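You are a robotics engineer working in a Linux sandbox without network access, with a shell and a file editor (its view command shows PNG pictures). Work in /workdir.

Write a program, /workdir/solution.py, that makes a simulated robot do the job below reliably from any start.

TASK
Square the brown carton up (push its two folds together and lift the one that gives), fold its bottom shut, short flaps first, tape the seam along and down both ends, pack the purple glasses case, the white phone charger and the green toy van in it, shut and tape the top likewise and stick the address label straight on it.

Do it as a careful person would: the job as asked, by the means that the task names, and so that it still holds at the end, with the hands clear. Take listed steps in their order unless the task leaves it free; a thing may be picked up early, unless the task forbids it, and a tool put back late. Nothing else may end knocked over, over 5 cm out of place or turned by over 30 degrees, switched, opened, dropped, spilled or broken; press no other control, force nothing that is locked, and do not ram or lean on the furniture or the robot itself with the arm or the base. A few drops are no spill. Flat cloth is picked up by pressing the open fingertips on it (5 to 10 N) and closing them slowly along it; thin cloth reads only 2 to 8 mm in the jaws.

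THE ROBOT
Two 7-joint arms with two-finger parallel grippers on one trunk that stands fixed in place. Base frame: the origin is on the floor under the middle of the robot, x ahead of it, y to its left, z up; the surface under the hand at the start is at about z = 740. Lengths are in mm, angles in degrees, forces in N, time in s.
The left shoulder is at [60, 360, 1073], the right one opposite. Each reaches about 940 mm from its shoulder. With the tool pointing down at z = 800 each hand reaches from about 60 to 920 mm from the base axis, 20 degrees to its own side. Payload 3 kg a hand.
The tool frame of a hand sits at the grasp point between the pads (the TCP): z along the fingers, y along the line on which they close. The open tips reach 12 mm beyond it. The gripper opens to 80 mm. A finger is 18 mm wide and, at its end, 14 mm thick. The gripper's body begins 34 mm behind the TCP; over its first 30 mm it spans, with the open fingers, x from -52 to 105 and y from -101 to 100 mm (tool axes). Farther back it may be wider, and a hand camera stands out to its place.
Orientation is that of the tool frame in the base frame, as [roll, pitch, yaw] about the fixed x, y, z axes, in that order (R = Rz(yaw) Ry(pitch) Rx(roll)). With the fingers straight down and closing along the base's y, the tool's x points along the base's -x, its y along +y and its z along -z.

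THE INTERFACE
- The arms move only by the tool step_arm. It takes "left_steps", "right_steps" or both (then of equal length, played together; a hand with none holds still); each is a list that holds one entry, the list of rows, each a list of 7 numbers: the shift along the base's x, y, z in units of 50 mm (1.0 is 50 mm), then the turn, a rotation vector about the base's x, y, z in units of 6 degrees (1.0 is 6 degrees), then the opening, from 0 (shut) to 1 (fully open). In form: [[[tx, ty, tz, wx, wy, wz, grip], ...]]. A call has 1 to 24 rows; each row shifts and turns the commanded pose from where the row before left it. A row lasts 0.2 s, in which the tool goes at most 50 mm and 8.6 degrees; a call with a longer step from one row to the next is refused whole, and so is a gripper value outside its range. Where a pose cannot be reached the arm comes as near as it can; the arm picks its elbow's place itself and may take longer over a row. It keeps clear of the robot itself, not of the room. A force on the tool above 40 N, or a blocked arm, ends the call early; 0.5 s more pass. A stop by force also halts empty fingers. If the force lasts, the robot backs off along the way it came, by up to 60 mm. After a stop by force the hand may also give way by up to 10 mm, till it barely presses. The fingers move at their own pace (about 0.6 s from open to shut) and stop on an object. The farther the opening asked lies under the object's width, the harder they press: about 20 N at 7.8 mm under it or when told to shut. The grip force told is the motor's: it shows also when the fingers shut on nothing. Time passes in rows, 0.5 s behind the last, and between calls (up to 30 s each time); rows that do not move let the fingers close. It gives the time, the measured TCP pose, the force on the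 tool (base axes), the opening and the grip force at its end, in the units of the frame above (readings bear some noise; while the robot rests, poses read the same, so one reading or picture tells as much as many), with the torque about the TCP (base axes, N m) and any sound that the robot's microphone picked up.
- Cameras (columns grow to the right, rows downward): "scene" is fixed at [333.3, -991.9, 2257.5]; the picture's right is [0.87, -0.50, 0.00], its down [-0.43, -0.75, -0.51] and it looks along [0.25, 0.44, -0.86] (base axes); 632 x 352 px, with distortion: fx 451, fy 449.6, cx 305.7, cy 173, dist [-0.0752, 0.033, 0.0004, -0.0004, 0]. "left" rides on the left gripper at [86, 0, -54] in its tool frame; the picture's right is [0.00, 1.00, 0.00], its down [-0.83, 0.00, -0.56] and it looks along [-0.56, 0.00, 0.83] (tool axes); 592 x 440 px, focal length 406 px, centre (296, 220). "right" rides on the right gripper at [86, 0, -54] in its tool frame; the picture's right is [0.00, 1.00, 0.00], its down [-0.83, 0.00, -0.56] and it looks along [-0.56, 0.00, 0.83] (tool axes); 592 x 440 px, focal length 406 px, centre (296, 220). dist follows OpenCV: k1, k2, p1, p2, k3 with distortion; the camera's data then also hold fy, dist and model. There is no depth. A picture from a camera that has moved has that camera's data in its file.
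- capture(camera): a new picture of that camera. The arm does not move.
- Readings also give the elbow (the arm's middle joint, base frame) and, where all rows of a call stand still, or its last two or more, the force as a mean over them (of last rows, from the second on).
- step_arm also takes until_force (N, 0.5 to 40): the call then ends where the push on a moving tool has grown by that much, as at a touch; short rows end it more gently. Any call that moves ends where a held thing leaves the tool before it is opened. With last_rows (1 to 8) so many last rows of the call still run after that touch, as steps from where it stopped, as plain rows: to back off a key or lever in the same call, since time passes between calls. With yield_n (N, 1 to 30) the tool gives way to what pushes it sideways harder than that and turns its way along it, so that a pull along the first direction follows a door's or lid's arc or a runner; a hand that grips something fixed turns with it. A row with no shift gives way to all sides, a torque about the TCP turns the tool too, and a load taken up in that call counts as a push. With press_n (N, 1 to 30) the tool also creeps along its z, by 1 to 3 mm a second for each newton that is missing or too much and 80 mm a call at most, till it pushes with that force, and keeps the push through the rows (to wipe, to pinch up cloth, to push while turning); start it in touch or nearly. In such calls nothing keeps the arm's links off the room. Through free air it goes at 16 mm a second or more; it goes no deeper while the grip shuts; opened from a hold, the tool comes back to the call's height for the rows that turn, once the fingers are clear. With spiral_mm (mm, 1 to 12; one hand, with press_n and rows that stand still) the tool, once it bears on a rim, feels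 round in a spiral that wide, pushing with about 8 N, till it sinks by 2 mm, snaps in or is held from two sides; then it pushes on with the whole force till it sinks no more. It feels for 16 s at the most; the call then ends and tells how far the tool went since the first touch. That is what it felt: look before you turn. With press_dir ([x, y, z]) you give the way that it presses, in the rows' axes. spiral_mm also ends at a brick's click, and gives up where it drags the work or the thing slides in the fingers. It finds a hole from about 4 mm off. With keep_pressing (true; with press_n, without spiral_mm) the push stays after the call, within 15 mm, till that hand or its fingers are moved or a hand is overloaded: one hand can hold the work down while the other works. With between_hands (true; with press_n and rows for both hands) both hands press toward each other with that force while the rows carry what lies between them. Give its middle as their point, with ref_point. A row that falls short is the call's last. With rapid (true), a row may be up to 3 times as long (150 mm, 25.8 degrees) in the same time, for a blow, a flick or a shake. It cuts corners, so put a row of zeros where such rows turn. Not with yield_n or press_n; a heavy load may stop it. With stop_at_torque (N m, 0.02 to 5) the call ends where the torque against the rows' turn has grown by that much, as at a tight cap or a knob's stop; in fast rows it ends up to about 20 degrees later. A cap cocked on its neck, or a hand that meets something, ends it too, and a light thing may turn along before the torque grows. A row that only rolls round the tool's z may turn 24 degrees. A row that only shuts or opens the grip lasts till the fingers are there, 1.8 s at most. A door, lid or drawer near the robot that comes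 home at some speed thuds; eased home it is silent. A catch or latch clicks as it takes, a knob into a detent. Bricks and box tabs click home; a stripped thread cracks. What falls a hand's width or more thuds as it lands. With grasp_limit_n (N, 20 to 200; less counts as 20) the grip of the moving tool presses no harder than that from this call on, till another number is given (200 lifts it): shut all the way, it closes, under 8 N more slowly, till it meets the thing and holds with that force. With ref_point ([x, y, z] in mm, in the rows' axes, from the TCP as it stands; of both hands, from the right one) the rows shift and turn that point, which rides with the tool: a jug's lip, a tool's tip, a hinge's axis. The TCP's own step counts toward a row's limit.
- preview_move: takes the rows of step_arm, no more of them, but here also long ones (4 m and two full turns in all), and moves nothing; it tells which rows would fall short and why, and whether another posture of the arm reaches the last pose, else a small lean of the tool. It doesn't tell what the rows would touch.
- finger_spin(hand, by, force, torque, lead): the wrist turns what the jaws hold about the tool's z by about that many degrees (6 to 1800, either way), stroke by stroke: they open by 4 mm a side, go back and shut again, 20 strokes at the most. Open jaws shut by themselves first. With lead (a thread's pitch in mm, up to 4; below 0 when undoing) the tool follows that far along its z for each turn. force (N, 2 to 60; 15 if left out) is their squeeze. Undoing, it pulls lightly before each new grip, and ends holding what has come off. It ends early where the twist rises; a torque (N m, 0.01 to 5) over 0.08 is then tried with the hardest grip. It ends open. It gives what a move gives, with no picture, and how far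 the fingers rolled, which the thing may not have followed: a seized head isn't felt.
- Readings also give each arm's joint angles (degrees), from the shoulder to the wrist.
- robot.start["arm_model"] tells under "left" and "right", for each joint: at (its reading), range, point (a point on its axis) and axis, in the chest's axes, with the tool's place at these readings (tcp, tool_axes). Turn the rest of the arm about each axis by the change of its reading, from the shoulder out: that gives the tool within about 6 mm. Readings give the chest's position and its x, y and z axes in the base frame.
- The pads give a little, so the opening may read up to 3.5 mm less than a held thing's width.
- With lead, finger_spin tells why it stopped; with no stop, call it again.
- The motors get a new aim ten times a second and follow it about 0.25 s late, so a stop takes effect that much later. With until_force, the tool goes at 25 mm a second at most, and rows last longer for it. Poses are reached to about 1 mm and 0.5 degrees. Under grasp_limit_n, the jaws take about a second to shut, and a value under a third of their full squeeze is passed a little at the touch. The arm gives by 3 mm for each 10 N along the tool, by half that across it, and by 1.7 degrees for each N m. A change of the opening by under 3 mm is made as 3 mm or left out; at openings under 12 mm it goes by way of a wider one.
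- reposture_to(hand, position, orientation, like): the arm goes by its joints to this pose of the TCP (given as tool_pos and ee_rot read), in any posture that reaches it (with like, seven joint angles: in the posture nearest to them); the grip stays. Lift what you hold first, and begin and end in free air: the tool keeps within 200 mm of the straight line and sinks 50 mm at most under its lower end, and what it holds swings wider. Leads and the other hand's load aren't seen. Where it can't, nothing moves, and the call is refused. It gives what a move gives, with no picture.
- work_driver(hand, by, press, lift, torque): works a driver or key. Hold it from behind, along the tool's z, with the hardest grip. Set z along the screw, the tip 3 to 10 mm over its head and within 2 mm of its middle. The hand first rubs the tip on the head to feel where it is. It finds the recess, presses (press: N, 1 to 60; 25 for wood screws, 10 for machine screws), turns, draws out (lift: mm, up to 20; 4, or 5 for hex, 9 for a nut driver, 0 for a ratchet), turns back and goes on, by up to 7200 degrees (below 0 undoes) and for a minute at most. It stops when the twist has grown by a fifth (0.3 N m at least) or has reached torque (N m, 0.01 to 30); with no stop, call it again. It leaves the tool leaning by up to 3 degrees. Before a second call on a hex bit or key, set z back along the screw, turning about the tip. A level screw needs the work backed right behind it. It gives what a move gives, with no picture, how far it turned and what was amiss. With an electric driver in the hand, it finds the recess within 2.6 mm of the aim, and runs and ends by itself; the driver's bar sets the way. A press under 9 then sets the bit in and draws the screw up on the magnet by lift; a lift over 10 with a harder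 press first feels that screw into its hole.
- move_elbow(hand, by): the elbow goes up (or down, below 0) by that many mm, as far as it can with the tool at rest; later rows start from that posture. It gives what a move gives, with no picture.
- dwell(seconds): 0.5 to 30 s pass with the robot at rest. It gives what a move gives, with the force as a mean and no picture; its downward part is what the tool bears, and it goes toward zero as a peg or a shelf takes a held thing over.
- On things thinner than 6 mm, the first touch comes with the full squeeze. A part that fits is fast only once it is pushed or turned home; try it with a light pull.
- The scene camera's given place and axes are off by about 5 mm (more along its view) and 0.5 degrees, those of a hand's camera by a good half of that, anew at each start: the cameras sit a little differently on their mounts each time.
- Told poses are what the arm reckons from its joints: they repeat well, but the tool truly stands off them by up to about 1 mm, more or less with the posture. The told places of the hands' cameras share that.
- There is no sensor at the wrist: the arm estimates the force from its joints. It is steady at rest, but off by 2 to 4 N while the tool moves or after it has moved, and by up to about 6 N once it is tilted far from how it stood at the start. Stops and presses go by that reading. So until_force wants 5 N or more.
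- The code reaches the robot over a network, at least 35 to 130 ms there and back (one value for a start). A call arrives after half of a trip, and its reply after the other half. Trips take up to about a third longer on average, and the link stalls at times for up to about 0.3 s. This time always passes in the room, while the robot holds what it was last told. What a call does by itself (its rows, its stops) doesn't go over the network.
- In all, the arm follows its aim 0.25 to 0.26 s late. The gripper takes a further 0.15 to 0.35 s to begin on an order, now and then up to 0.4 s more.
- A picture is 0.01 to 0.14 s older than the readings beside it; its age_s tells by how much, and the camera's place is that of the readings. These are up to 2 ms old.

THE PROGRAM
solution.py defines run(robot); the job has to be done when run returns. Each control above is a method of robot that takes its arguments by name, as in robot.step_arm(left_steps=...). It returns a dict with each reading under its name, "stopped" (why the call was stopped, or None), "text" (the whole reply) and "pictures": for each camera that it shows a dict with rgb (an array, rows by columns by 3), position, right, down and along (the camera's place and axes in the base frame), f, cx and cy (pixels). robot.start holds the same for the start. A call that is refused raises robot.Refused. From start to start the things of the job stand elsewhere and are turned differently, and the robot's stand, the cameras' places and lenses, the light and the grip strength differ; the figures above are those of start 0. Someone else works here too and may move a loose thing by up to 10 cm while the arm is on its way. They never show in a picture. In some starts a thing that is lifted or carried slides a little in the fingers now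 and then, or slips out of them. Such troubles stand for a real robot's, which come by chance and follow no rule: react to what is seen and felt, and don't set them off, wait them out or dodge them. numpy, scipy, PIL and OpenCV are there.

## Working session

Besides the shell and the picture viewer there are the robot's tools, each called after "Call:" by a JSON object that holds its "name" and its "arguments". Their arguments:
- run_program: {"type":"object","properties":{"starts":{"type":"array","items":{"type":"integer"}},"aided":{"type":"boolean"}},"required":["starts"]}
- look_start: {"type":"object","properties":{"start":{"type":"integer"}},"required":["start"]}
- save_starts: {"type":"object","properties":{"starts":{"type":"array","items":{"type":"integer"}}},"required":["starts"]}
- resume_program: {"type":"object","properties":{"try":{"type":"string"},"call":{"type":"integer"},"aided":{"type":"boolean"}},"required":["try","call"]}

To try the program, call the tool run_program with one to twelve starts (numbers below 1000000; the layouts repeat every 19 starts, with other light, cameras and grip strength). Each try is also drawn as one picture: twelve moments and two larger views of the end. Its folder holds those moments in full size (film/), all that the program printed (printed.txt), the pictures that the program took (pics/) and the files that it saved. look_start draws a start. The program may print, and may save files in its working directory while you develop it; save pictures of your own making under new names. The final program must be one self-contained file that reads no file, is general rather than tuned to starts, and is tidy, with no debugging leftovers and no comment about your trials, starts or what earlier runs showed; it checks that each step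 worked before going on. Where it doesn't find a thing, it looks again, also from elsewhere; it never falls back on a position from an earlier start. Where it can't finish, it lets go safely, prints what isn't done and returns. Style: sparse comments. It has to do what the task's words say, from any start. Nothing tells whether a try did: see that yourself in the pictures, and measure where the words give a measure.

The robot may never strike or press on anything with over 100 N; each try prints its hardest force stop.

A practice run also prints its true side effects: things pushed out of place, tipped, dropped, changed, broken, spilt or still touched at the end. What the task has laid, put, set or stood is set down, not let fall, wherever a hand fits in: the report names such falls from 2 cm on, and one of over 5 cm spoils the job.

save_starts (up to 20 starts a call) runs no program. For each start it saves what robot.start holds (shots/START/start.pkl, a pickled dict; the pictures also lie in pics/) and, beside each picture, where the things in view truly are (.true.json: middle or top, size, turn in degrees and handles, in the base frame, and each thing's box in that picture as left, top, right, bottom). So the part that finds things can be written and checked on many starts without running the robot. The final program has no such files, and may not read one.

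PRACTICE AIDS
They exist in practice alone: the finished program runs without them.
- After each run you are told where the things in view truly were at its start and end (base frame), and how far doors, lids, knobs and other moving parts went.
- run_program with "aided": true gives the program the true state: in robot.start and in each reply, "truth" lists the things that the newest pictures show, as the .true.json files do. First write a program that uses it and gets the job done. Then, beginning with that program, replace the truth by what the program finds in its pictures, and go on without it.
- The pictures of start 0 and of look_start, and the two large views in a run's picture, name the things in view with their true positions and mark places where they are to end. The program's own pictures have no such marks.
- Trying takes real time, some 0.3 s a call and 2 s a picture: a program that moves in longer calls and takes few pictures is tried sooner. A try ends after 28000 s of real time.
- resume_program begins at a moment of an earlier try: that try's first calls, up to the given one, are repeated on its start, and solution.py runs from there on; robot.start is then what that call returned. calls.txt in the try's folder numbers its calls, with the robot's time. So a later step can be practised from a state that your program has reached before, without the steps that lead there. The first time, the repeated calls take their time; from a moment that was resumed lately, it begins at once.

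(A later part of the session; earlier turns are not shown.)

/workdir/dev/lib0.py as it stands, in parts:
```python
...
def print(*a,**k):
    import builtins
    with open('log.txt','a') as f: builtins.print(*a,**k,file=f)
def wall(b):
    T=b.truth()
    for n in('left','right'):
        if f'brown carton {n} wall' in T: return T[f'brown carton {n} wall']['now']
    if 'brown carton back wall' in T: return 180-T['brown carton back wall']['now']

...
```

View /workdir/pics/m.png

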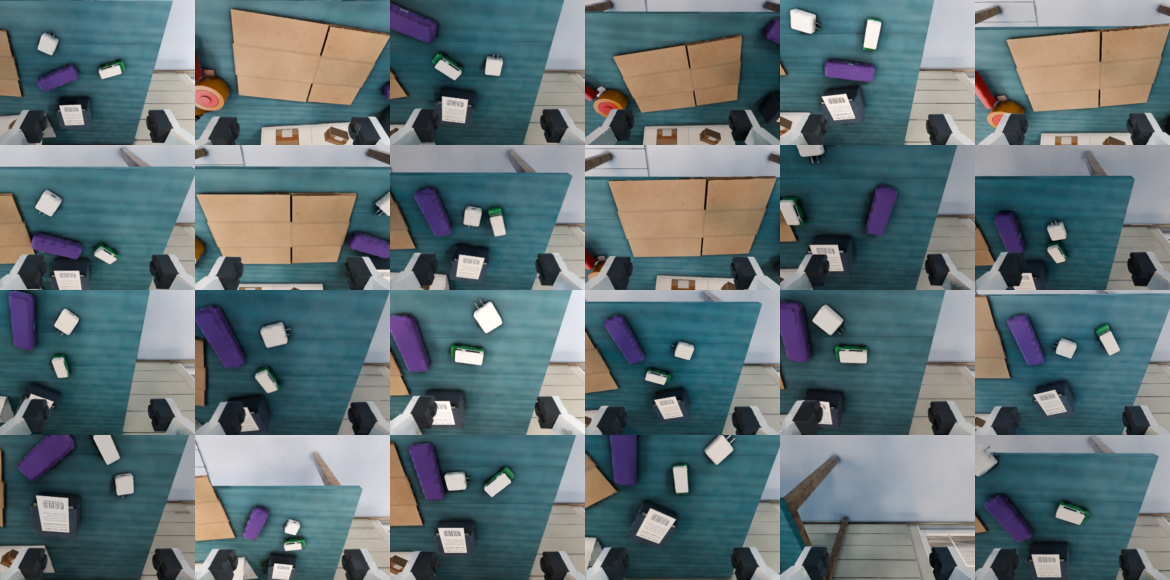

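```bash
mkdir -p /workdir/src; cd /workdir
cat > src/p1_base.py <<'E'
"""Squares a carton up, shuts and tapes its bottom, packs it, shuts and tapes its top and labels it."""
import itertools

import cv2
import numpy as np
from scipy.optimize import minimize
from scipy.spatial.transform import Rotation

X, Y, Z = np.eye(3)
HANDS = ('left', 'right')
TABLE = 740.0


class Trouble(Exception):
    """A step did not work."""


def vec(*v):
    return np.array(v[0] if len(v) == 1 else v, float)


def unit(v):
    return vec(v) / np.linalg.norm(v)


def sin(a):
    return np.sin(np.radians(a))


def cos(a):
    return np.cos(np.radians(a))


def wrap(a, period=360):
    return (a + period / 2) % period - period / 2


def heading(v):
    return np.degrees(np.arctan2(v[1], v[0]))


def level(a):
    return vec(cos(a), sin(a), 0)


def at(p, z):
    return vec(p[0], p[1], z)


def rot(axis, a):
    return Rotation.from_rotvec(unit(axis) * np.radians(a)).as_matrix()


def frame(z, x):
    z = unit(z)
    x = unit(x - z * (x @ z))
    return np.column_stack([x, np.cross(z, x), z])


def down(camera, lean=0):
    """Fingers down, the camera toward the level direction given; a lean above 0 raises the camera."""
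    return frame(camera * sin(lean) - Z * cos(lean), camera * cos(lean) + Z * sin(lean))


DOWN = down(-X)
SHOULDER = {'left': vec(60, 360, 1073), 'right': vec(60, -360, 1073)}
MID_AZIMUTH = {'left': 115, 'right': 245}


def azimuth(hand, R):
    """The camera's heading, counted within the range that the wrist can roll through."""
    a = heading(np.cross(Z, R[:, 1])) if abs(R[2, 1]) < .5 else heading(R[:, 0])
    return MID_AZIMUTH[hand] + wrap(a - MID_AZIMUTH[hand])


def reach_left(hand, p, R):
    """How many mm the arm could stretch beyond this pose."""
    d = R.T @ (SHOULDER[hand] - p) + 207 * Z
    return 715 - np.hypot(np.hypot(d[0], d[1]) - 88, d[2])


class Arms:
    """Moves the hands through waypoints (position, orientation, gap, least rows); None keeps a value."""

    def __init__(self, robot):
        self.robot = robot
        self.now = robot.start
        self.grip = {h: 0 if self.now[h + '_grasp_force'] > 5 else self.gap(h) / 80 for h in HANDS}
        self.heard = ''
        self.sync()

    def sync(self):
        self.aim = {h: self.pose(h) for h in HANDS}

    def pose(self, h):
        return vec(self.now[h + '_tool_pos']), Rotation.from_euler('xyz', self.now[h + '_ee_rot'], degrees=True).as_matrix()

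    def p(self, h):
        return self.aim[h][0].copy()

    def R(self, h):
        return self.aim[h][1].copy()

    def gap(self, h):
        return self.now[h + '_finger_gap']

    def force(self, h):
        return vec(self.now[h + '_ft_force'])

    def plan(self, ways, step, turn):
        rows = {h: [] for h in ways}
        grip = dict(self.grip)
        for points in itertools.zip_longest(*ways.values()):
            legs, n = {}, 1
            for h, point in zip(ways, points):
                p, R, gap, least = (*(point or ()), None, None, None, None)[:4]
                p = self.p(h) if p is None else vec(p)
                R = self.R(h) if R is None else R
                if gap is not None:
                    grip[h] = gap / 80
                shift = p - self.p(h)
                spin = np.degrees(Rotation.from_matrix(R @ self.R(h).T).as_rotvec())
                n = max(n, least or 1, int(np.ceil(max(np.linalg.norm(shift) / step, np.linalg.norm(spin) / turn))))
                legs[h] = np.r_[shift / 50, spin / 6]
                self.aim[h] = p, R
            for h, leg in legs.items():
                rows[h] += [[*map(float, leg / n), float(np.clip(grip[h], 0, 1))]] * n
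        return rows

    def go(self, left=None, right=None, step=45, turn=8, **options):
        """Returns True where it ended at the touch that until_force asked for."""
        rows = self.plan({h: w for h, w in zip(HANDS, (left, right)) if w}, step, turn)
        for i in range(0, max(map(len, rows.values())), 24):
            part = {h: r[i:i + 24] for h, r in rows.items()}
            try:
                self.now = self.robot.step_arm(**{h + '_steps': [r] for h, r in part.items()}, **options)
            except self.robot.Refused as why:
                self.sync()
                raise Trouble(f'a move was refused: {why}')
            self.grip.update({h: r[-1][6] for h, r in part.items()})
            lines = self.now['text'].split('\n')
            self.heard += ' '.join(line for line in lines if line.startswith('heard'))
            why = self.now['stopped'] or next((line for line in lines if 'out of reach' in line), None)
            if why:
                self.sync()
                if 'until_force' in options and 'as was asked' in why:
                    return True
                raise Trouble(why)
        return False

    def move(self, h, *way, **options):
        return self.go(**{h: way}, **options)

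    def both(self, pairs, **options):
        return self.go([pair[0] for pair in pairs], [pair[1] for pair in pairs], **options)

    def path(self, h, p, R, gap=None, over=None):
        """Waypoints to a pose, rolling the wrist the way that it can go, and by way of the height over."""
        p0, R0 = self.aim[h]
        a, b = (p0, vec(p)) if over is None else (at(p0, max(p0[2], over)), at(p, max(p[2], over)))
        way = [(a,)] if a[2] > p0[2] + 1 else []
        roll = azimuth(h, R) - azimuth(h, R0)
        if abs(roll) > 120:
            way.append(((a + b) / 2, rot(Z, roll / 2) @ R0))
        way.append((b, R, gap))
        return way + ([(p,)] if b[2] > p[2] + 1 else [])

    def travel(self, h, p, R, gap=None, over=None):
        self.move(h, *self.path(h, p, R, gap, over))

    def shut(self, *hands):
        self.go(**{h: [(None, None, 0, 6)] for h in hands})

    def back_off(self, h, by, gap=None):
        self.move(h, (None, None, gap, 4 if gap else 1), (self.p(h) - by * self.R(h)[:, 2],), step=20)
E
cat > src/p2_vision.py <<'E'


# ---------------------------------------------------------------- seeing

CAMERA_PLACE = vec(86, 0, -54)
FINGER_MARKS = vec([59.8, 393], [532.2, 393])
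FINGER_DEPTH = 85
FINGER_OUTLINE = np.int32([[0, 360], [60, 305], [160, 305], [165, 440], [0, 440]])
# hue from, to, saturation from, to, least value
COLOURS = {'table': (160, 212, .18, 1, .08), 'card': (12, 52, .24, 1, .12), 'white': (0, 360, 0, .17, .3),
           'purple': (235, 305, .28, 1, .08), 'green': (85, 160, .35, 1, .08), 'red': (-25, 14, .35, 1, .15)}


def sample(image, points):
    x, y = np.float32(points - .5).transpose(2, 0, 1)
    return cv2.remap(image, x, y, cv2.INTER_LINEAR, borderMode=cv2.BORDER_REPLICATE)


def finger_mark(grey, guess, side):
    """The apex of the V in which an open finger's white body meets its black pad."""
    spots = np.mgrid[-36:37, -36:37].reshape(2, -1).T + guess
    arms = [unit((side * .48, -.88)), unit((side * .46, .89))]
    normals = [side * np.sign(a[1]) * vec(a[1], -a[0]) for a in arms]
    contrast = []
    for a, n in zip(arms, normals):
        line = spots[:, None] + np.arange(6, 36, 2)[:, None] * a
        contrast.append((sample(grey, line - 2 * n) - sample(grey, line + 2 * n)).mean(1))
    apex = spots[np.argmax(np.minimum(*contrast))]
    across, offsets = np.arange(-5, 5.01, .25), []
    for a, n in zip(arms, normals):
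        profile = sample(grey, apex + np.arange(10, 32)[:, None, None] * a + across[:, None] * n).mean(0)
        edge = -np.diff(profile)
        edge = np.maximum(0, edge - .3 * edge.max())
        offsets.append(n @ apex + edge @ (across[1:] - .125) / edge.sum())
    return np.linalg.solve(normals, offsets)


def calibrate(picture):
    """A hand camera's shift and roll on its mount and its colour gains, from the open fingers."""
    rgb = np.float32(picture['rgb'])
    a, b = (finger_mark(rgb.mean(2), m, s) for m, s in zip(FINGER_MARKS, (1, -1)))
    middle = vec(picture['cx'], picture['cy'])
    depth = FINGER_DEPTH * np.ptp(FINGER_MARKS[:, 0]) / np.linalg.norm(b - a)
    roll = rot(Z, -heading(b - a))
    nominal = FINGER_DEPTH * np.r_[(FINGER_MARKS.mean(0) - middle) / picture['f'], 1]
    seen = depth * np.r_[((a + b) / 2 - middle) / picture['f'], 1]
    patch = np.mgrid[-3:4, -6:7].transpose(1, 2, 0)
    white = sample(rgb, np.vstack([patch + a - (10, 0), patch + b + (10, 0)])).mean((0, 1))
    return nominal - roll @ seen, roll, white.mean() / white


class View:
    """A picture of a hand camera, taken with open fingers."""

    def __init__(self, picture, calibration):
        shift, roll, gains = calibration
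        axes = np.column_stack([picture['right'], picture['down'], picture['along']])
        self.place, self.axes = vec(picture['position']) + axes @ shift, axes @ roll
        self.f, self.middle = picture['f'], vec(picture['cx'], picture['cy'])
        rgb = cv2.GaussianBlur(np.float32(picture['rgb'] * gains / 255), (0, 0), .8)
        self.hsv = cv2.cvtColor(rgb, cv2.COLOR_RGB2HSV).transpose(2, 0, 1)
        self.known = np.ones(rgb.shape[:2], np.uint8)
        cv2.fillPoly(self.known, [FINGER_OUTLINE], 0)
        self.known &= self.known[:, ::-1]
        self.masks = {}

    def mask(self, colours):
        if colours not in self.masks:
            h, s, v = self.hsv
            m = np.zeros(h.shape, bool)
            for h0, h1, s0, s1, v0 in (COLOURS[c] for c in colours.split()):
                m |= ((h - h0) % 360 <= h1 - h0) & (s >= s0) & (s <= s1) & (v >= v0)
            m = cv2.morphologyEx(np.uint8(m), cv2.MORPH_CLOSE, np.ones((5, 5)))
            self.masks[colours] = m & self.known
        return self.masks[colours]

    def project(self, points):
        d = (points - self.place) @ self.axes
        return self.middle + self.f * d[..., :2] / np.maximum(d[..., 2:], 20)

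    def hit(self, pixels, z):
        d = np.c_[(vec(pixels) + .5 - self.middle) / self.f, np.ones(len(pixels))] @ self.axes.T
        return self.place + d * (z - self.place[2]) / np.minimum(d[:, 2:], -.05)

    def overlap(self, parts, colours, ring=0):
        """Counts the seen pixels, and those of that colour, in the outline of convex parts and in a ring round it."""
        outlines = [self.project(part) - .5 for part in parts]
        corners = np.vstack(outlines)
        x0, y0 = np.maximum(corners.min(0) - ring - 1, 0).astype(int)
        x1, y1 = np.minimum(corners.max(0) + ring + 2, self.known.shape[::-1]).astype(int)
        if x1 <= x0 or y1 <= y0:
            return np.zeros(4)
        drawn = np.zeros((y1 - y0, x1 - x0), np.uint8)
        for outline in outlines:
            cv2.fillConvexPoly(drawn, cv2.convexHull(np.int32(np.round((outline - (x0, y0)) * 16))), 1, shift=4)
        known, mask = self.known[y0:y1, x0:x1], self.mask(colours)[y0:y1, x0:x1]
        rim = cv2.dilate(drawn, np.ones((2 * ring + 1,) * 2)) - drawn if ring else drawn[:1, :1]
        return vec([cv2.countNonZero(a & b) if a.shape == b.shape else 0 for a in (drawn, rim) for b in (known, mask)])

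    def seeds(self, colours, z, width):
        """Middles of the patches of that colour that are about so wide, as points at the height z."""
        room = cv2.distanceTransform(self.mask(colours), cv2.DIST_L2, 5)
        found = []
        for _ in range(30):
            _, r, _, pixel = cv2.minMaxLoc(room)
            if r < 4:
                break
            point = self.hit([pixel], z)[0]
            if .25 < r * ((point - self.place) @ self.axes[:, 2]) / self.f / width < .95:
                found.append(point)
            cv2.circle(room, pixel, int(1.5 * r), 0, -1)
        return found

    def table(self):
        """The outline of the part of the table that is seen."""
        m = cv2.morphologyEx(self.mask('table'), cv2.MORPH_OPEN, np.ones((9, 9)))
        outline = max(cv2.findContours(m, cv2.RETR_EXTERNAL, cv2.CHAIN_APPROX_SIMPLE)[0], key=cv2.contourArea)
        return self.hit(outline[:, 0], TABLE)[:, :2]


def block(xs, ys, zs):
    return vec(list(itertools.product(xs, ys, zs)))


def rounded(length, width, r, zs, x=0, y=0):
    return vec([(x + np.sign(cos(a)) * (length / 2 - r) + r * cos(a), y + np.sign(sin(a)) * (width / 2 - r) + r * sin(a), z)
                for a in range(9, 360, 18) for z in zs])


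class Shape:
    """A thing's looks. Its pose is x, y, turn and whatever else build takes."""

    def __init__(self, name, colours, build, height, width, turns, extra=()):
        self.name, self.colours, self.build = name, colours, build
        self.height, self.width, self.turns, self.extra = height, width, turns, extra

    def parts(self, pose):
        c, s = cos(pose[2]), sin(pose[2])
        turn = vec([c, s, 0], [-s, c, 0], Z)
        return [part @ turn + at(pose, TABLE) for part in self.build(*pose[3:])]

    def score(self, views, pose):
        """Near 1 where the colour fills the outline and ends there."""
        area, filled, rim, spilt = sum(v.overlap(self.parts(pose), self.colours, 4) for v in views)
        return filled / area - spilt / rim if area > 300 and rim > 150 else 0

    def fit(self, views, pose, scale=12):
        def misfit(q):
            area, filled, _, _ = sum(v.overlap(self.parts(q), self.colours) for v in views)
            return area - 2 * filled

        pose = vec(pose)
        for s in (scale, 3):
            simplex = np.vstack([pose, pose + np.diag([s, s, s * .6] + [s * .6] * (len(pose) - 3))])
            pose = minimize(misfit, pose, method='Nelder-Mead',
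                            options={'initial_simplex': simplex, 'xatol': .15, 'fatol': np.inf, 'maxfev': 350}).x
        return self.score(views, pose), pose

    def search(self, views, near=None):
        """The best fit anywhere in these views, or within 130 mm of a pose."""
        extra = self.extra if near is None else near[3:]
        spots = [p for v in views for p in v.seeds(self.colours, TABLE + self.height, self.width)
                 if 450 < p[0] < 1020 and (near is None or np.linalg.norm(p[:2] - near[:2]) < 130)]
        guesses = [np.r_[p[:2], a, extra] for p in spots for a in self.turns]
        guesses.sort(key=lambda q: -self.score(views, q))
        guesses = guesses[:5] + ([] if near is None else [near])
        return max((self.fit(views, q) for q in guesses), key=lambda f: f[0], default=(0, None))


# The carton: lengths between its creases, its board, and its pivots' heights when it stands on its flaps or its bottom.
LONG, SHORT, BOARD, FLAP = 240, 170, 3.5, 86
HALF_LONG, HALF_SHORT = (LONG + BOARD) / 2, (SHORT + BOARD) / 2
HIGH_RIM, LOW_RIM = TABLE + 182.5, TABLE + 98.5


def tube(shear):
    """The four walls with their flaps unfolded: along the long walls, across them, along the creases."""
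    a, b = vec(LONG / 2, 0, 0), SHORT / 2 * level(shear)
    corners = [-a - b, a - b, a + b, b - a]
    walls = []
    for i, (p, q) in enumerate(zip(corners, corners[1:] + corners[:1])):
        along = unit(q - p)
        out, half = BOARD * np.cross(along, Z), 132.5 if i % 2 else 136
        walls.append(vec([c + o + w * Z for c in (p + along, q - along) for o in (0, out) for w in (-half, half)]))
    return walls


def lying(shear):
    lift = BOARD + SHORT / 2 * sin(shear)
    return [wall[:, (0, 2, 1)] + lift * Z for wall in tube(shear)]


def standing(shear):
    return [wall + 136 * Z for wall in tube(shear)]


def box(rim, long_flaps=(90, 90), short_flaps=(90, 90)):
    """The squared carton, seam along x, with its upper flaps folded in by these angles."""
    h = rim - TABLE
    parts = [block((-123.5, 123.5), (-88.5, 88.5), (0, h + BOARD))]
    for s, a, b in zip((1, -1), long_flaps, short_flaps):
        parts.append(vec([(x, s * (HALF_SHORT - r * sin(a)), h + BOARD + r * cos(a)) for x in (-119, 119) for r in (0, FLAP)]))
        parts.append(vec([(s * (HALF_LONG - r * sin(b)), y, h + r * cos(b)) for y in (-84, 84) for r in (0, FLAP)]))
    return parts


def rigid(*parts):
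    return lambda: parts


HALF_TURN, FULL_TURN, ABOUT_X = range(0, 180, 20), range(0, 360, 20), range(-30, 31, 15)
LYING = Shape('carton', 'card', lying, 12, 272, range(-135, -44, 15), (2,))
STANDING = Shape('carton', 'card', standing, 136, 200, range(-120, -59, 15), (27,))
BOTTOM_UP = Shape('carton', 'card', lambda a, b: box(HIGH_RIM, (a, b)), 186, 177, ABOUT_X, (47, 47))
OPEN_BOX = Shape('carton', 'card', lambda a, b, c, d: box(LOW_RIM, (a, b), (c, d)), 140, 200, ABOUT_X, (0, 0, 0, 0))
SHUT_BOX = Shape('carton', 'card white', lambda a, b: box(LOW_RIM, (a, b)), 102, 177, ABOUT_X, (47, 47))
GUN = Shape('tape gun', 'red', rigid(rounded(76, 76, 38, (55,)), block((-187, -57), (-37, -15), (14, 44))), 55, 76, FULL_TURN)
LABEL = Shape('label', 'white', rigid(block((-57, 57), (-38, 38), (75,))), 75, 76, range(-80, 81, 20))
STUCK_LABEL = Shape('label', 'white', rigid(block((-57, 57), (-38, 38), (104,))), 104, 76, range(-80, 81, 20))
CASE = Shape('glasses case', 'purple', rigid(np.vstack([rounded(150, 51, 14, (8, 28)), rounded(140, 41, 9, (0, 36))])), 18, 55, HALF_TURN)
CHARGER = Shape('charger', 'white', rigid(np.vstack([rounded(54, 46, 6, (5, 25)), rounded(50, 42, 4, (2, 28))])), 14, 55, HALF_TURN)
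VAN = Shape('toy van', 'white green', rigid(block((-42, 42), (-18, 18), (6, 20)), block((-42, 26), (-17, 17), (20, 38))), 20, 45, FULL_TURN)
E
cat > dev/t_vis.py <<'E'
import pickle,json,glob,sys,time
for f in('p1_base','p2_vision'): exec(open(f'/workdir/src/{f}.py').read())
np.set_printoptions(precision=1,suppress=True,linewidth=200)
def load(d):
    c=json.load(open(d+'.json')); c['rgb']=cv2.imread(d+'.png')[...,::-1].copy(); return c
NAMES={'purple glasses case':CASE,'white phone charger':CHARGER,'green toy van':VAN,'address label':LABEL,'red tape gun':GUN}
def tpose(T,S):
    if S is LYING:
        w=T['brown carton left wall']; yaw=np.degrees(np.arctan2(w['axis'][0],-w['axis'][1])); 
        if 'brown carton' in T: c=vec(T['brown carton']['centre'])+85*level(T['brown carton']['yaw']); yaw=T['brown carton']['yaw']
        else: c=vec(w['pivot'])+35*level(yaw)
        return vec(c[0],c[1],yaw,2)
    k=[k for k in NAMES if NAMES[k] is S][0]; t=T[k]; c=vec(t['centre']); y=t['yaw']
    if S is GUN: c=c+rot(Z,y)@vec(34,8,0)
    if S is LABEL: y+=90
    if S is CHARGER: y+=90
    return vec(c[0],c[1],y)
def err(S,q,t):
    d=rot(Z,-t[2])@at(q-t,0); return np.r_[d[:2],wrap(q[2]-t[2],180),q[3:]]
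def overlay(v,c,things):
    im=c['rgb'].copy()
    for S,q in things:
        for p in S.parts(q): cv2.polylines(im,[cv2.convexHull(np.int32((v.project(p)-.5)*16))],True,(255,255,0),1,cv2.LINE_AA,4)
    return im
def show(ims,n,sc=1):
    ims=[cv2.resize(i,None,fx=sc,fy=sc,interpolation=cv2.INTER_AREA) for i in ims]
    while len(ims)%n: ims.append(ims[0]*0)
    cv2.imwrite('/workdir/pics/m.png',np.vstack([np.hstack(ims[i:i+n]) for i in range(0,len(ims),n)])[...,::-1])
if __name__=='__main__':
  for st in (19,22,26,32,33,35):
    D=f'/workdir/runs/035_start{st}/'; P={n:load(D+n) for n in('L1','R1','R2','R3','I0','I1','I2','L2')}
    cal={'L':calibrate(P['L1']),'R':calibrate(P['R1'])}; cal['I']=cal['L']
    V={n:View(c,cal[n[0]]) for n,c in P.items()}; T={}
    for c in P.values(): T.update(c['truth'])
    print(st,cal['L'][0],cal['R'][0])
    for S,ns in((CASE,'L1'),(CASE,'I0'),(CHARGER,'L1'),(CHARGER,'I1'),(VAN,'L1'),(VAN,'I2'),(LABEL,'L1'),(LABEL,'L2'),(GUN,'R2'),(GUN,'R3'),(LYING,'L1 R1')):
        t0=time.time(); s,q=S.search([V[n] for n in ns.split()])
        print('  ',S.name[-5:],ns,'%.2f'%s,None if q is None else err(S,q,tpose(T,S)),'%.1fs'%(time.time()-t0),end=';')
    print()
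E
python3 dev/t_vis.py
```

```text
19 [-0.8  1.8 -1.4] [ 1.4 -2.9 -0.4]
    case L1 0.89 [-0.1 -0.7 -0.1] 0.1s;    case I0 0.54 [ 1.7 -1.4 -0.5] 0.0s;   arger L1 0.95 [-7.9 -1.1  0.8] 0.1s;   arger I1 0.94 [-8.2 -0.6  0.3] 0.0s;   y van L1 0.97 [ 157.7 -176.2  -18.6] 0.1s;   y van I2 0.94 [-0.1 -0.3  0.2] 0.0s;   label L1 0.86 [-1.1  0.1 -0.6] 0.0s;   label L2 0.88 [-0.3  0.7 -0. ] 0.0s;   e gun R2 0.63 [3.9 2.9 8. ] 0.0s;   e gun R3 0.84 [ 2.7  3.5 28.4] 0.1s;   arton L1 R1 0.95 [-2.7 -0.  -0.4  3.2] 0.7s;
22 [ 1.3 -1.2 -0. ] [0.9 3.3 7.5]
    case L1 0.87 [-1.  -2.5 -0.2] 0.0s;    case I0 0.55 [-0.9 -0.4  0.3] 0.0s;   arger L1 0.95 [-5.9  0.5  0.3] 0.0s;   arger I1 0.95 [-6.5  0.7  0. ] 0.0s;   y van L1 0.98 [228.  125.3  35.3] 0.1s;   y van I2 1.00 [112.7 193.  -49.7] 0.1s;   label L1 0.78 [-177.   313.    -0.4] 0.0s;   label L2 0.84 [ 0.5  0.  -0.4] 0.0s;   e gun R2 0.66 [ 0.5  3.6 40.7] 0.0s;   e gun R3 0.83 [ 1.1  2.1 27.4] 0.1s;   arton L1 R1 0.91 [-0.4 -2.8 -0.3  2. ] 0.6s;
26 [1.  0.4 2.7] [-1.2 -0.7  6.2]
    case L1 0.84 [-0.9  2.5  0.1] 0.0s;    case I0 0.54 [2.2 1.6 0.4] 0.0s;   arger L1 0.95 [-6.3 -1.6 -0.4] 0.0s;   arger I1 0.95 [-6.8 -0.9 -0.1] 0.0s;   y van L1 0.94 [-0.1 -2.4  0.3] 0.1s;   y van I2 0.96 [ 0.5 -1.4  0.2] 0.1s;   label L1 0.81 [-320.   189.    31.2] 0.0s;   label L2 0.87 [-1.  -0.8  0.4] 0.0s;   e gun R2 0.89 [ 2.4  2.6 -0.1] 0.0s;   e gun R3 0.92 [ 3.8  2.  -0. ] 0.1s;   arton L1 R1 0.93 [0.5 1.2 0.4 1.8] 0.7s;
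32 [-0.9  2.9  0.4] [ 1.   1.9 -0.5]
    case L1 0.90 [ 0.1 -0.1 -0.5] 0.0s;    case I0 0.60 [2.3 0.2 0.1] 0.0s;   arger L1 0.95 [-7.7 -1.6 -0.8] 0.0s;   arger I1 0.95 [-7.6 -0.7 -0.3] 0.0s;   y van L1 0.90 [0.9 1.  0.4] 0.1s;   y van I2 0.96 [ -99.9 -180.2  -29.1] 0.1s;   label L1 0.85 [-0.5 -0.6  0.6] 0.0s;   label L2 0.98 [185.8 -85.9   7.5] 0.0s;   e gun R2 0.65 [ 2.4  2.3 44.7] 0.0s;   e gun R3 0.82 [ 3.5  2.5 27.7] 0.0s;   arton L1 R1 0.93 [ 0.7 -0.   0.3  1.6] 0.6s;
33 [-2.2 -0.8 -3.1] [-0.8 -0.   0.2]
    case L1 0.91 [-1.1  1.1  0.5] 0.0s;    case I0 0.65 [-3.7 -0.2  0.6] 0.0s;   arger L1 0.95 [-8.6  1.1 -0.4] 0.0s;   arger I1 0.96 [-8.5  1.3  0.1] 0.0s;   y van L1 0.88 [ 3.4  0.3 -3. ] 0.0s;   y van I2 0.94 [-0.4  0.9  0.4] 0.1s;   label L1 0.97 [  29.8 -190.    21.8] 0.0s;   label L2 0.91 [-2.   0.2  0.3] 0.0s;   e gun R2 0.94 [-1.1  3.2 49.9] 0.0s;   e gun R3 0.86 [ 0.4  2.2 31. ] 0.0s;   arton L1 R1 0.92 [ 0.1 -0.5 -0.2  1.2] 0.7s;
35 [0.2 0.7 4.6] [ 4.   0.2 -1.6]
    case L1 0.86 [-0.6  1.5  0.2] 0.0s;    case I0 0.59 [-2.6  0.5  0.5] 0.0s;   arger L1 0.92 [-5.8 -1.2 -0.4] 0.0s;   arger I1 0.94 [-8.4 -0.9  0.1] 0.0s;   y van L1 0.95 [155.5 290.3  80.4] 0.1s;   y van I2 0.95 [-0.2  0.8  0.8] 0.1s;   label L1 0.88 [-1.7  1.2 -0.5] 0.0s;   label L2 0.85 [-1.1  0.7 -0.4] 0.0s;   e gun R2 0.91 [ 2.3 -0.6  0.1] 0.0s;   e gun R3 0.93 [3.2 0.2 0.1] 0.1s;   arton L1 R1 0.91 [ 0.4  0.6 -0.1  2.1] 0.7s;
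```

```bash
cd /workdir; cat > dev/t_shape.py <<'E'
exec(open('/workdir/dev/t_vis.py').read().split("if __name__")[0])
data={}
for st in (19,22,26,32,33,35):
    D=f'/workdir/runs/035_start{st}/'; P={n:load(D+n) for n in('L1','R1','R2','R3','I0','I1','I2','L2')}
    cal={'L':calibrate(P['L1']),'R':calibrate(P['R1'])}; cal['I']=cal['L']
    T={}
    for c in P.values(): T.update(c['truth'])
    data[st]=({n:View(c,cal[n[0]]) for n,c in P.items()},T,P)
def tune(S,mk,p0,views):
    poses={(st,n):tpose(data[st][1],S) for st in data for n in views}
    p=vec(p0)
    for it in range(3):
        S.build=lambda:mk(*p)
        if it or S is not GUN:
            for k in poses: poses[k]=S.fit([data[k[0]][0][k[1]]],poses[k],4)[1]
        def cost(p):
            S.build=lambda:mk(*p); c=0
            for (st,n),q in poses.items():
                a,f,_,_=data[st][0][n].overlap(S.parts(q),S.colours); c+=a-2*f
            return c
        p=minimize(cost,p,method='Nelder-Mead',options={'initial_simplex':np.vstack([p,p+3*np.eye(len(p))]),'xatol':.1,'fatol':1e9,'maxfev':900}).x
        print(S.name,p)
    S.build=lambda:mk(*p)
    for k in poses: 
        s,q=S.fit([data[k[0]][0][k[1]]],poses[k],4); print(k[0],k[1],'%.2f'%s,err(S,q,tpose(data[k[0]][1],S)),end='; '); poses[k]=q
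    print()
    return [overlay(data[st][0][views[0]],data[st][2][views[0]],[(S,poses[st,views[0]])]) for st in (19,32)]
ims=tune(CASE,lambda l,w,r,a,b,i:[np.vstack([rounded(l,w,r,(a,b)),rounded(l-i,w-i,max(r-i/2,1),(0,36))])],(152,56,14,8,28,10),('I0','L1'))
ims+=tune(GUN,lambda d,z,x0,x1,y0,y1,h0,h1,r:[rounded(d,d,d/2,(z,)),rounded(x1-x0,y1-y0,r,(h0,h1),(x0+x1)/2,(y0+y1)/2)],(76,55,-187,-57,-37,-15,14,44,5),('R3','R2'))
ims+=tune(LABEL,lambda l,w:[block((-l/2,l/2),(-w/2,w/2),(75,))],(114,76),('L2',))
show(ims,3,.7)
E
python3 dev/t_shape.py
```

```text
glasses case [152.4  52.7  14.6   9.2  28.5  10.1]
glasses case [152.1  52.7  14.4   9.   28.5   9.9]
glasses case [152.1  52.7  14.4   8.9  28.5   9.9]
19 I0 0.92 [ 2.5 -1.2  0. ]; 19 L1 0.97 [-0.9 -0.7  0.1]; 22 I0 0.92 [-2.1 -0.6  0.2]; 22 L1 0.95 [-1.2 -1.9  0.1]; 26 I0 0.93 [ 3.2  1.4 -0.1]; 26 L1 0.96 [-1.   1.8 -0.1]; 32 I0 0.97 [3.3 0.1 0. ]; 32 L1 0.97 [-0.7  0.1 -0.3]; 33 I0 0.96 [-4.8 -0.4  0.6]; 33 L1 0.96 [-1.3  0.9  0.4]; 35 I0 0.95 [-3.8  0.5 -0. ]; 35 L1 0.97 [ 0.7  1.8 -0.1]; 
tape gun [  72.1   57.1 -186.6  -55.1  -35.4  -14.1   13.8   43.1    4.4]
tape gun [  72.1   57.2 -186.4  -54.6  -35.5  -14.1   15.3   42.9    6. ]
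tape gun [  72.    57.2 -186.4  -54.6  -35.5  -14.1   16.1   42.8    6. ]
19 R3 0.90 [-0.   2.3  1.4]; 19 R2 0.92 [1.1 2.7 0.9]; 22 R3 0.92 [-2.1  1.6  0.8]; 22 R2 0.91 [-2.2  2.6  0.8]; 26 R3 0.93 [0.6 1.6 0.5]; 26 R2 0.94 [1.  2.1 0.4]; 32 R3 0.90 [0.2 1.6 1.1]; 32 R2 0.93 [-0.4  1.2  1.2]; 33 R3 0.94 [-3.2  1.   0.6]; 33 R2 0.93 [-3.4  0.1  0.6]; 35 R3 0.93 [ 0.3 -0.1  0.7]; 35 R2 0.92 [ 0.5 -1.   0.6]; 
label [114.2  76.6]
label [114.6  76.6]
label [114.8  76.8]
19 L2 0.93 [ 0.   0.3 -0.2]; 22 L2 0.92 [ 0.8  0.1 -0.4]; 26 L2 0.89 [-0.4 -1.1  0.3]; 32 L2 0.93 [ 0.1 -0.1  0.3]; 33 L2 0.92 [-1.5  0.   0.4]; 35 L2 0.93 [-0.7  1.  -0.2]; 
```

View /workdir/pics/m.png

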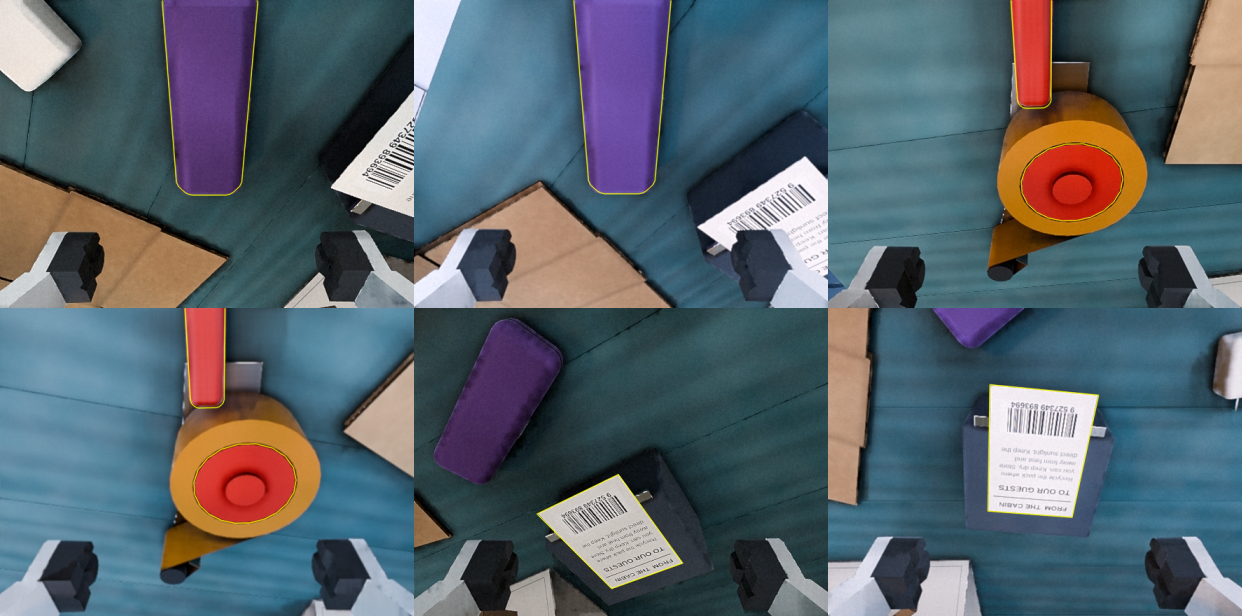

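```bash
cd /workdir; python3 - <<'E'
s=open('src/p2_vision.py').read()
a=s.index("    def search(self, views, near=None):"); b=s.index("# The carton: lengths")
s=s[:a]+'''    def search(self, views, table, near=None):
        """The best fit: at the pose near if it fits there, else anywhere on the table."""
        fits = [] if near is None else [self.fit(views, near)]
        if fits and fits[0][0] > .8:
            return fits[0]
        extra = self.extra if near is None else near[3:]
        spots = [p for v in views for p in v.seeds(self.colours, TABLE + self.height, self.width)
                 if inside(table, p) > 15 and p[0] < 1000]
        guesses = [np.r_[p[:2], a, extra] for p in spots for a in self.turns]
        guesses.sort(key=lambda q: -self.score(views, q))
        return max(fits + [self.fit(views, q) for q in guesses[:5]], key=lambda f: f[0], default=(0, None))


'''+s[b:]
s=s.replace('''def block(xs, ys, zs):''','''def inside(outline, p):
    return cv2.pointPolygonTest(outline, (float(p[0]), float(p[1])), True)


def block(xs, ys, zs):''')
s=s.replace('''        area, filled, rim, spilt = sum(v.overlap(self.parts(pose), self.colours, 4) for v in views)
        return filled / area - spilt / rim if area > 300 and rim > 150 else 0
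''','''        parts = self.parts(pose)
        area, filled, rim, spilt = sum(v.overlap(parts, self.colours, 4) for v in views)
        if area < 300 or max(v.shows(np.vstack(parts)) for v in views) < .35:
            return 0
        return filled / area - spilt / max(rim, 1)
''')
s=s.replace('''    def overlap(self, parts''','''    def shows(self, points):
        """The share of these points that lies within the picture."""
        return np.mean(np.all(np.abs(self.project(points) - self.middle) < self.middle, axis=1))

    def overlap(self, parts''')
a=s.index("SHUT_BOX =")
s=s[:a]+'''SHUT_BOX = Shape('carton', 'card', lambda a, b: box(LOW_RIM, (a, b)), 102, 177, ABOUT_X, (47, 47))
GUN = Shape('tape gun', 'red', rigid(rounded(72, 72, 36, (57,)), rounded(132, 21.5, 6, (16, 43), -120.5, -27)),
            57, 72, range(-180, 180, 6))
LABEL = Shape('label', 'white', rigid(block((-57.3, 57.3), (-38.3, 38.3), (75,))), 75, 76, range(-80, 81, 20))
STUCK_LABEL = Shape('label', 'white', rigid(block((-57.3, 57.3), (-38.3, 38.3), (104,))), 104, 76, range(-80, 81, 20))
CASE = Shape('glasses case', 'purple', rigid(np.vstack([rounded(152, 52.7, 14, (9, 28.5)), rounded(142, 43, 9, (0, 36))])),
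             18, 55, HALF_TURN)
CHARGER = Shape('charger', 'white', rigid(np.vstack([rounded(54, 46, 6, (5, 25)), rounded(50, 42, 4, (2, 28))])),
                14, 55, HALF_TURN)
VAN = Shape('toy van', 'white green', rigid(block((-42, 42), (-18, 18), (6, 20)), block((-42, 26), (-17, 17), (20, 38))),
            20, 45, FULL_TURN)
'''
open('src/p2_vision.py','w').write(s)
E
cat > src/p3_plan.py <<'E'


# ---------------------------------------------------------------- room for the hands

def grid(spacing, *spans):
    return block(*(np.linspace(a, b, int(np.ceil(abs(b - a) / spacing)) + 1) for a, b in spans))


FINGER = np.vstack([grid(10, (-9, 9), (0, 14), (-8, 12)), grid(13, (-10, 10), (0, 25), (-34, -22))])
BODY = np.vstack([grid(20, (-20, 20), (-102, 102), (-100, -34)), grid(18, (-52, -28), (-17, 17), (-78, -42)),
                  grid(16, (76, 108), (-16, 16), (-77, -45)), grid(30, (-44, 44), (-44, 44), (-198, -108))])


def hand_points(p, R, gap):
    finger = FINGER + gap / 2 * Y
    return np.vstack([finger, finger * (1, -1, 1), BODY]) @ R.T + p


def placed(points, pose):
    return points @ rot(Z, pose[2]).T + at(pose, TABLE)


# Rounded blocks in a thing's own frame: x, y, length, width, bottom, top, corner radius.
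BULK = {'tape gun': [(0, 0, 110, 110, 0, 58, 55), (-121, -27, 132, 22, 0, 44, 5), (-60, -14, 50, 52, 0, 12, 0),
                     (68, -40, 105, 68, 0, 55, 12)],
        'label': [(26, 0, 120, 118, 0, 75, 4), (-38, 0, 38, 76, 71, 77, 0)],
        'flat carton': [(0, 0, 414, 272, 0, 13, 0)],
        'open carton': [(0, 0, 256, 320, 0, 190, 0)],
        'glasses case': [(0, 0, 152, 54, 0, 36, 14)],
        'charger': [(0, 0, 54, 46, 0, 28, 6), (0, 0, 84, 16, 8, 20, 0)],
        'toy van': [(0, 0, 88, 39, 0, 38, 2)]}


def clearance(points, things):
    """The least distance of the points from things given as {name: pose}."""
    least = 99.0
    for name, pose in things.items():
        local = (points - at(pose, TABLE)) @ rot(Z, pose[2])
        for x, y, length, width, bottom, top, r in BULK[name]:
            d = np.abs(local - (x, y, (top + bottom) / 2)) - (length / 2 - r, width / 2 - r, (top - bottom) / 2)
            side = np.hypot(*np.maximum(d[:, :2], 0).T) + np.minimum(d[:, :2].max(1), 0) - r
            apart = np.hypot(np.maximum(side, 0), np.maximum(d[:, 2], 0)) + np.minimum(np.maximum(side, d[:, 2]), 0)
            least = min(least, apart.min())
    return least


class Item:
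    """A thing to pack: its size, the height of the grip and the grip's offsets from its middle, the packing one first."""
    LEAN = 25

    def __init__(self, shape, length, width, height, grip, offsets):
        self.shape, self.name = shape, shape.name
        self.width, self.grip, self.offsets = width, grip, offsets
        self.gap = width + 22
        self.top = grid(20, (-length / 2, length / 2), (-width / 2, width / 2), (height, height))

    def grasp(self, pose, lean, offset):
        d = level(pose[2])
        return at(pose, TABLE + self.grip) + offset * d, down(d, lean)

    def hover(self, pose, lean):
        p, R = self.grasp(pose, lean, 0)
        return p + R @ vec(30, 0, -130), R

    def room(self, pose, lean, offset, others):
        p, R = self.grasp(pose, lean, offset)
        limits = (reach_left('left', p, R), reach_left('left', *self.hover(pose, lean)),
                  172 - abs(azimuth('left', R) - MID_AZIMUTH['left']))
        points = np.vstack([hand_points(p, R, self.gap), placed(self.top, pose)])
        return min(*limits, clearance(np.vstack([points - k * R[:, 2] for k in (0, 25, 55)]), others))

    def best_grasp(self, pose, others, packing, facing=180):
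        """The room round the best grasp, and the pose as that grasp faces it, its lean and its offset."""
        options = []
        for turn, lean, offset in itertools.product((0, 180), (self.LEAN,) if packing else (self.LEAN, 10, 0, -12, -22),
                                                    self.offsets[:1] if packing else self.offsets):
            q = vec(pose[0], pose[1], pose[2] + turn)
            room = self.room(q, lean, offset, others)
            effort = (abs(azimuth('left', down(level(q[2]))) - facing) + 3 * abs(lean - self.LEAN)
                      + 5 * abs(offset - self.offsets[0]))
            options.append((min(room, 13) - effort / 100, room, q, lean, offset))
        return max(options, key=lambda o: o[0])[1:]

    def best_spot(self, pose, lean, offset, others, table, least_y):
        """A free place to the left of least_y from which it can be taken for packing."""
        spots = []
        for x, y, turn in itertools.product(range(560, 870, 15), np.arange(least_y + 25, 460, 15), range(90, 271, 45)):
            q = vec(x, y, turn)
            top = placed(self.top, q)
            room = min(top[:, 1].min() - least_y + 10, min(inside(table, c) for c in top[[0, len(top) // 2, -1]]) - 30)
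            if room > 0:
                apart = clearance(top, others)
                effort = np.hypot(x - pose[0], y - pose[1]) + abs(turn - azimuth('left', down(level(pose[2])))) / 2
                spots.append((min(room, apart - 20, 10) + min(apart, 70) / 10 - effort / 60, q))
        spots.sort(key=lambda s: -s[0])

        def merit(spot):
            room = min(self.room(spot[1], lean, offset, others), self.best_grasp(spot[1], others, True)[0])
            return spot[0] + 2 * min(room, 10)

        if not spots:
            raise Trouble(f'there is no room to put the {self.name} aside')
        return max(spots[:80], key=merit)[1]


ITEMS = (Item(CHARGER, 84, 46, 28, 25, (0, -8, 8)), Item(VAN, 88, 38, 38, 32, (0, -12, 12)),
         Item(CASE, 152, 53, 36, 29, (10, -10, 28, -28, 45, -45)))


def folds(pose, shear=None):
    """The left and right folds of the lying carton, as they stand or with the right one lifted, and its long axis."""
    u = level(pose[2])
    left = at(pose, TABLE + BOARD) - (LONG + SHORT * cos(pose[3])) / 2 * u
    shear = pose[3] if shear is None else shear
    return left, left + (LONG + SHORT * cos(shear)) * u + SHORT * sin(shear) * Z, u


def on_folds(pose, shear=None, squeeze=0, lean=8):
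    """Both hands' poses with their fingertips' edges against the folds."""
    left, right, u = folds(pose, shear)
    corner, Rl, Rr = vec(-9, 0, 12), down(-u, -lean), down(u, -8)
    return (left + squeeze * u + max(0, lean - 8) * .05 * Z - Rl @ corner, Rl, 60), (right - squeeze * u - Rr @ corner, Rr, 60)


def room_to_open(pose, others, near_edge):
    left, right, u = folds(pose)
    w = np.cross(Z, u)
    hands = [*on_folds(pose, squeeze=-10), on_folds(pose, lean=21)[0]]
    room = min(clearance(np.vstack([hand_points(*h) for h in hands]), others),
               clearance(placed(grid(25, (-207, 207), (-136, 136), (8, 8)), pose), others) - 3)
    reach = [reach_left(h, p + rise * Z, R) for h, (p, R, _) in zip(HANDS, hands) for rise in (0, 150)]
    support = min((fold - 50 * w)[0] for fold in (left, right)) - near_edge
    return min(room, *reach, support + 15, (left + 270 * u - 170 * w)[0] - 480)


def best_place_to_open(pose, others, near_edge):
    def merit(shift):
        q = pose + np.r_[shift, 0, 0]
        return min(room_to_open(q, others, near_edge), 16) - np.hypot(*shift) / 25

    return pose + np.r_[max(itertools.product(range(-150, 31, 10), range(-40, 181, 10)), key=merit), 0, 0]
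E
cat > src/p4_job.py <<'E'


# ---------------------------------------------------------------- the job

# The tape gun: where it is held and where its roller is, from the hub of its roll; x toward its nose.
GUN_GRIP, GUN_ROLLER, GUN_HANDLE = vec(-74, -27, 29), vec(107.5, -61, 29), 22
SIDE = {'left': 1, 'right': -1}
LOOKOUTS = ({'left': (536, 110, 1176), 'right': (536, -430, 1176)}, {'left': (600, -40, 1100), 'right': (600, -600, 1100)},
            {'left': (600, 270, 1100), 'right': (600, -250, 1100)})


def on_flap(hinge, out, angle, camera, r=66, gap=None, lean=0):
    """Fingers astride a flap that stands up from its hinge, bent outward by the angle."""
    d = Z * cos(angle) + out * sin(angle)
    return hinge + r * d, frame(-d * cos(lean) - camera * sin(lean), camera), gap


def on_short_flaps(middle, shear, turn=0, bends=(0, 0), lift=0, r=66, gap=None):
    """Both hands astride the short bottom flaps of the standing carton."""
    G = rot(Z, turn - max(0, shear - 90) / 2)
    out, along = G @ level(shear), G @ level(shear + 90)
    return [on_flap(at(middle, HIGH_RIM + lift) + s * (LONG / 2 * G @ Y + BOARD / 2 * out - 28 * along),
                    s * out, bend, s * along, r, gap) for s, bend in zip((1, -1), bends)]


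class Job:
    def __init__(self, robot):
        self.robot, self.arms = robot, Arms(robot)
        self.calibration, self.pose = {}, {}
        self.table = self.near_edge = self.site = None
        self.holding = {}

    # ------------------------------------------------------------ looking

    def view(self, h):
        picture = self.robot.capture(camera=h)['pictures'][h]
        if h not in self.calibration:
            self.calibration[h] = calibrate(picture)
        return View(picture, self.calibration[h])

    def look_from(self, poses, over=None):
        self.arms.go(**{h: self.arms.path(h, p, R, 80, over) + [(None, None, 80, 2)] for h, (p, R, *_) in poses.items()})
        return [self.view(h) for h in poses]

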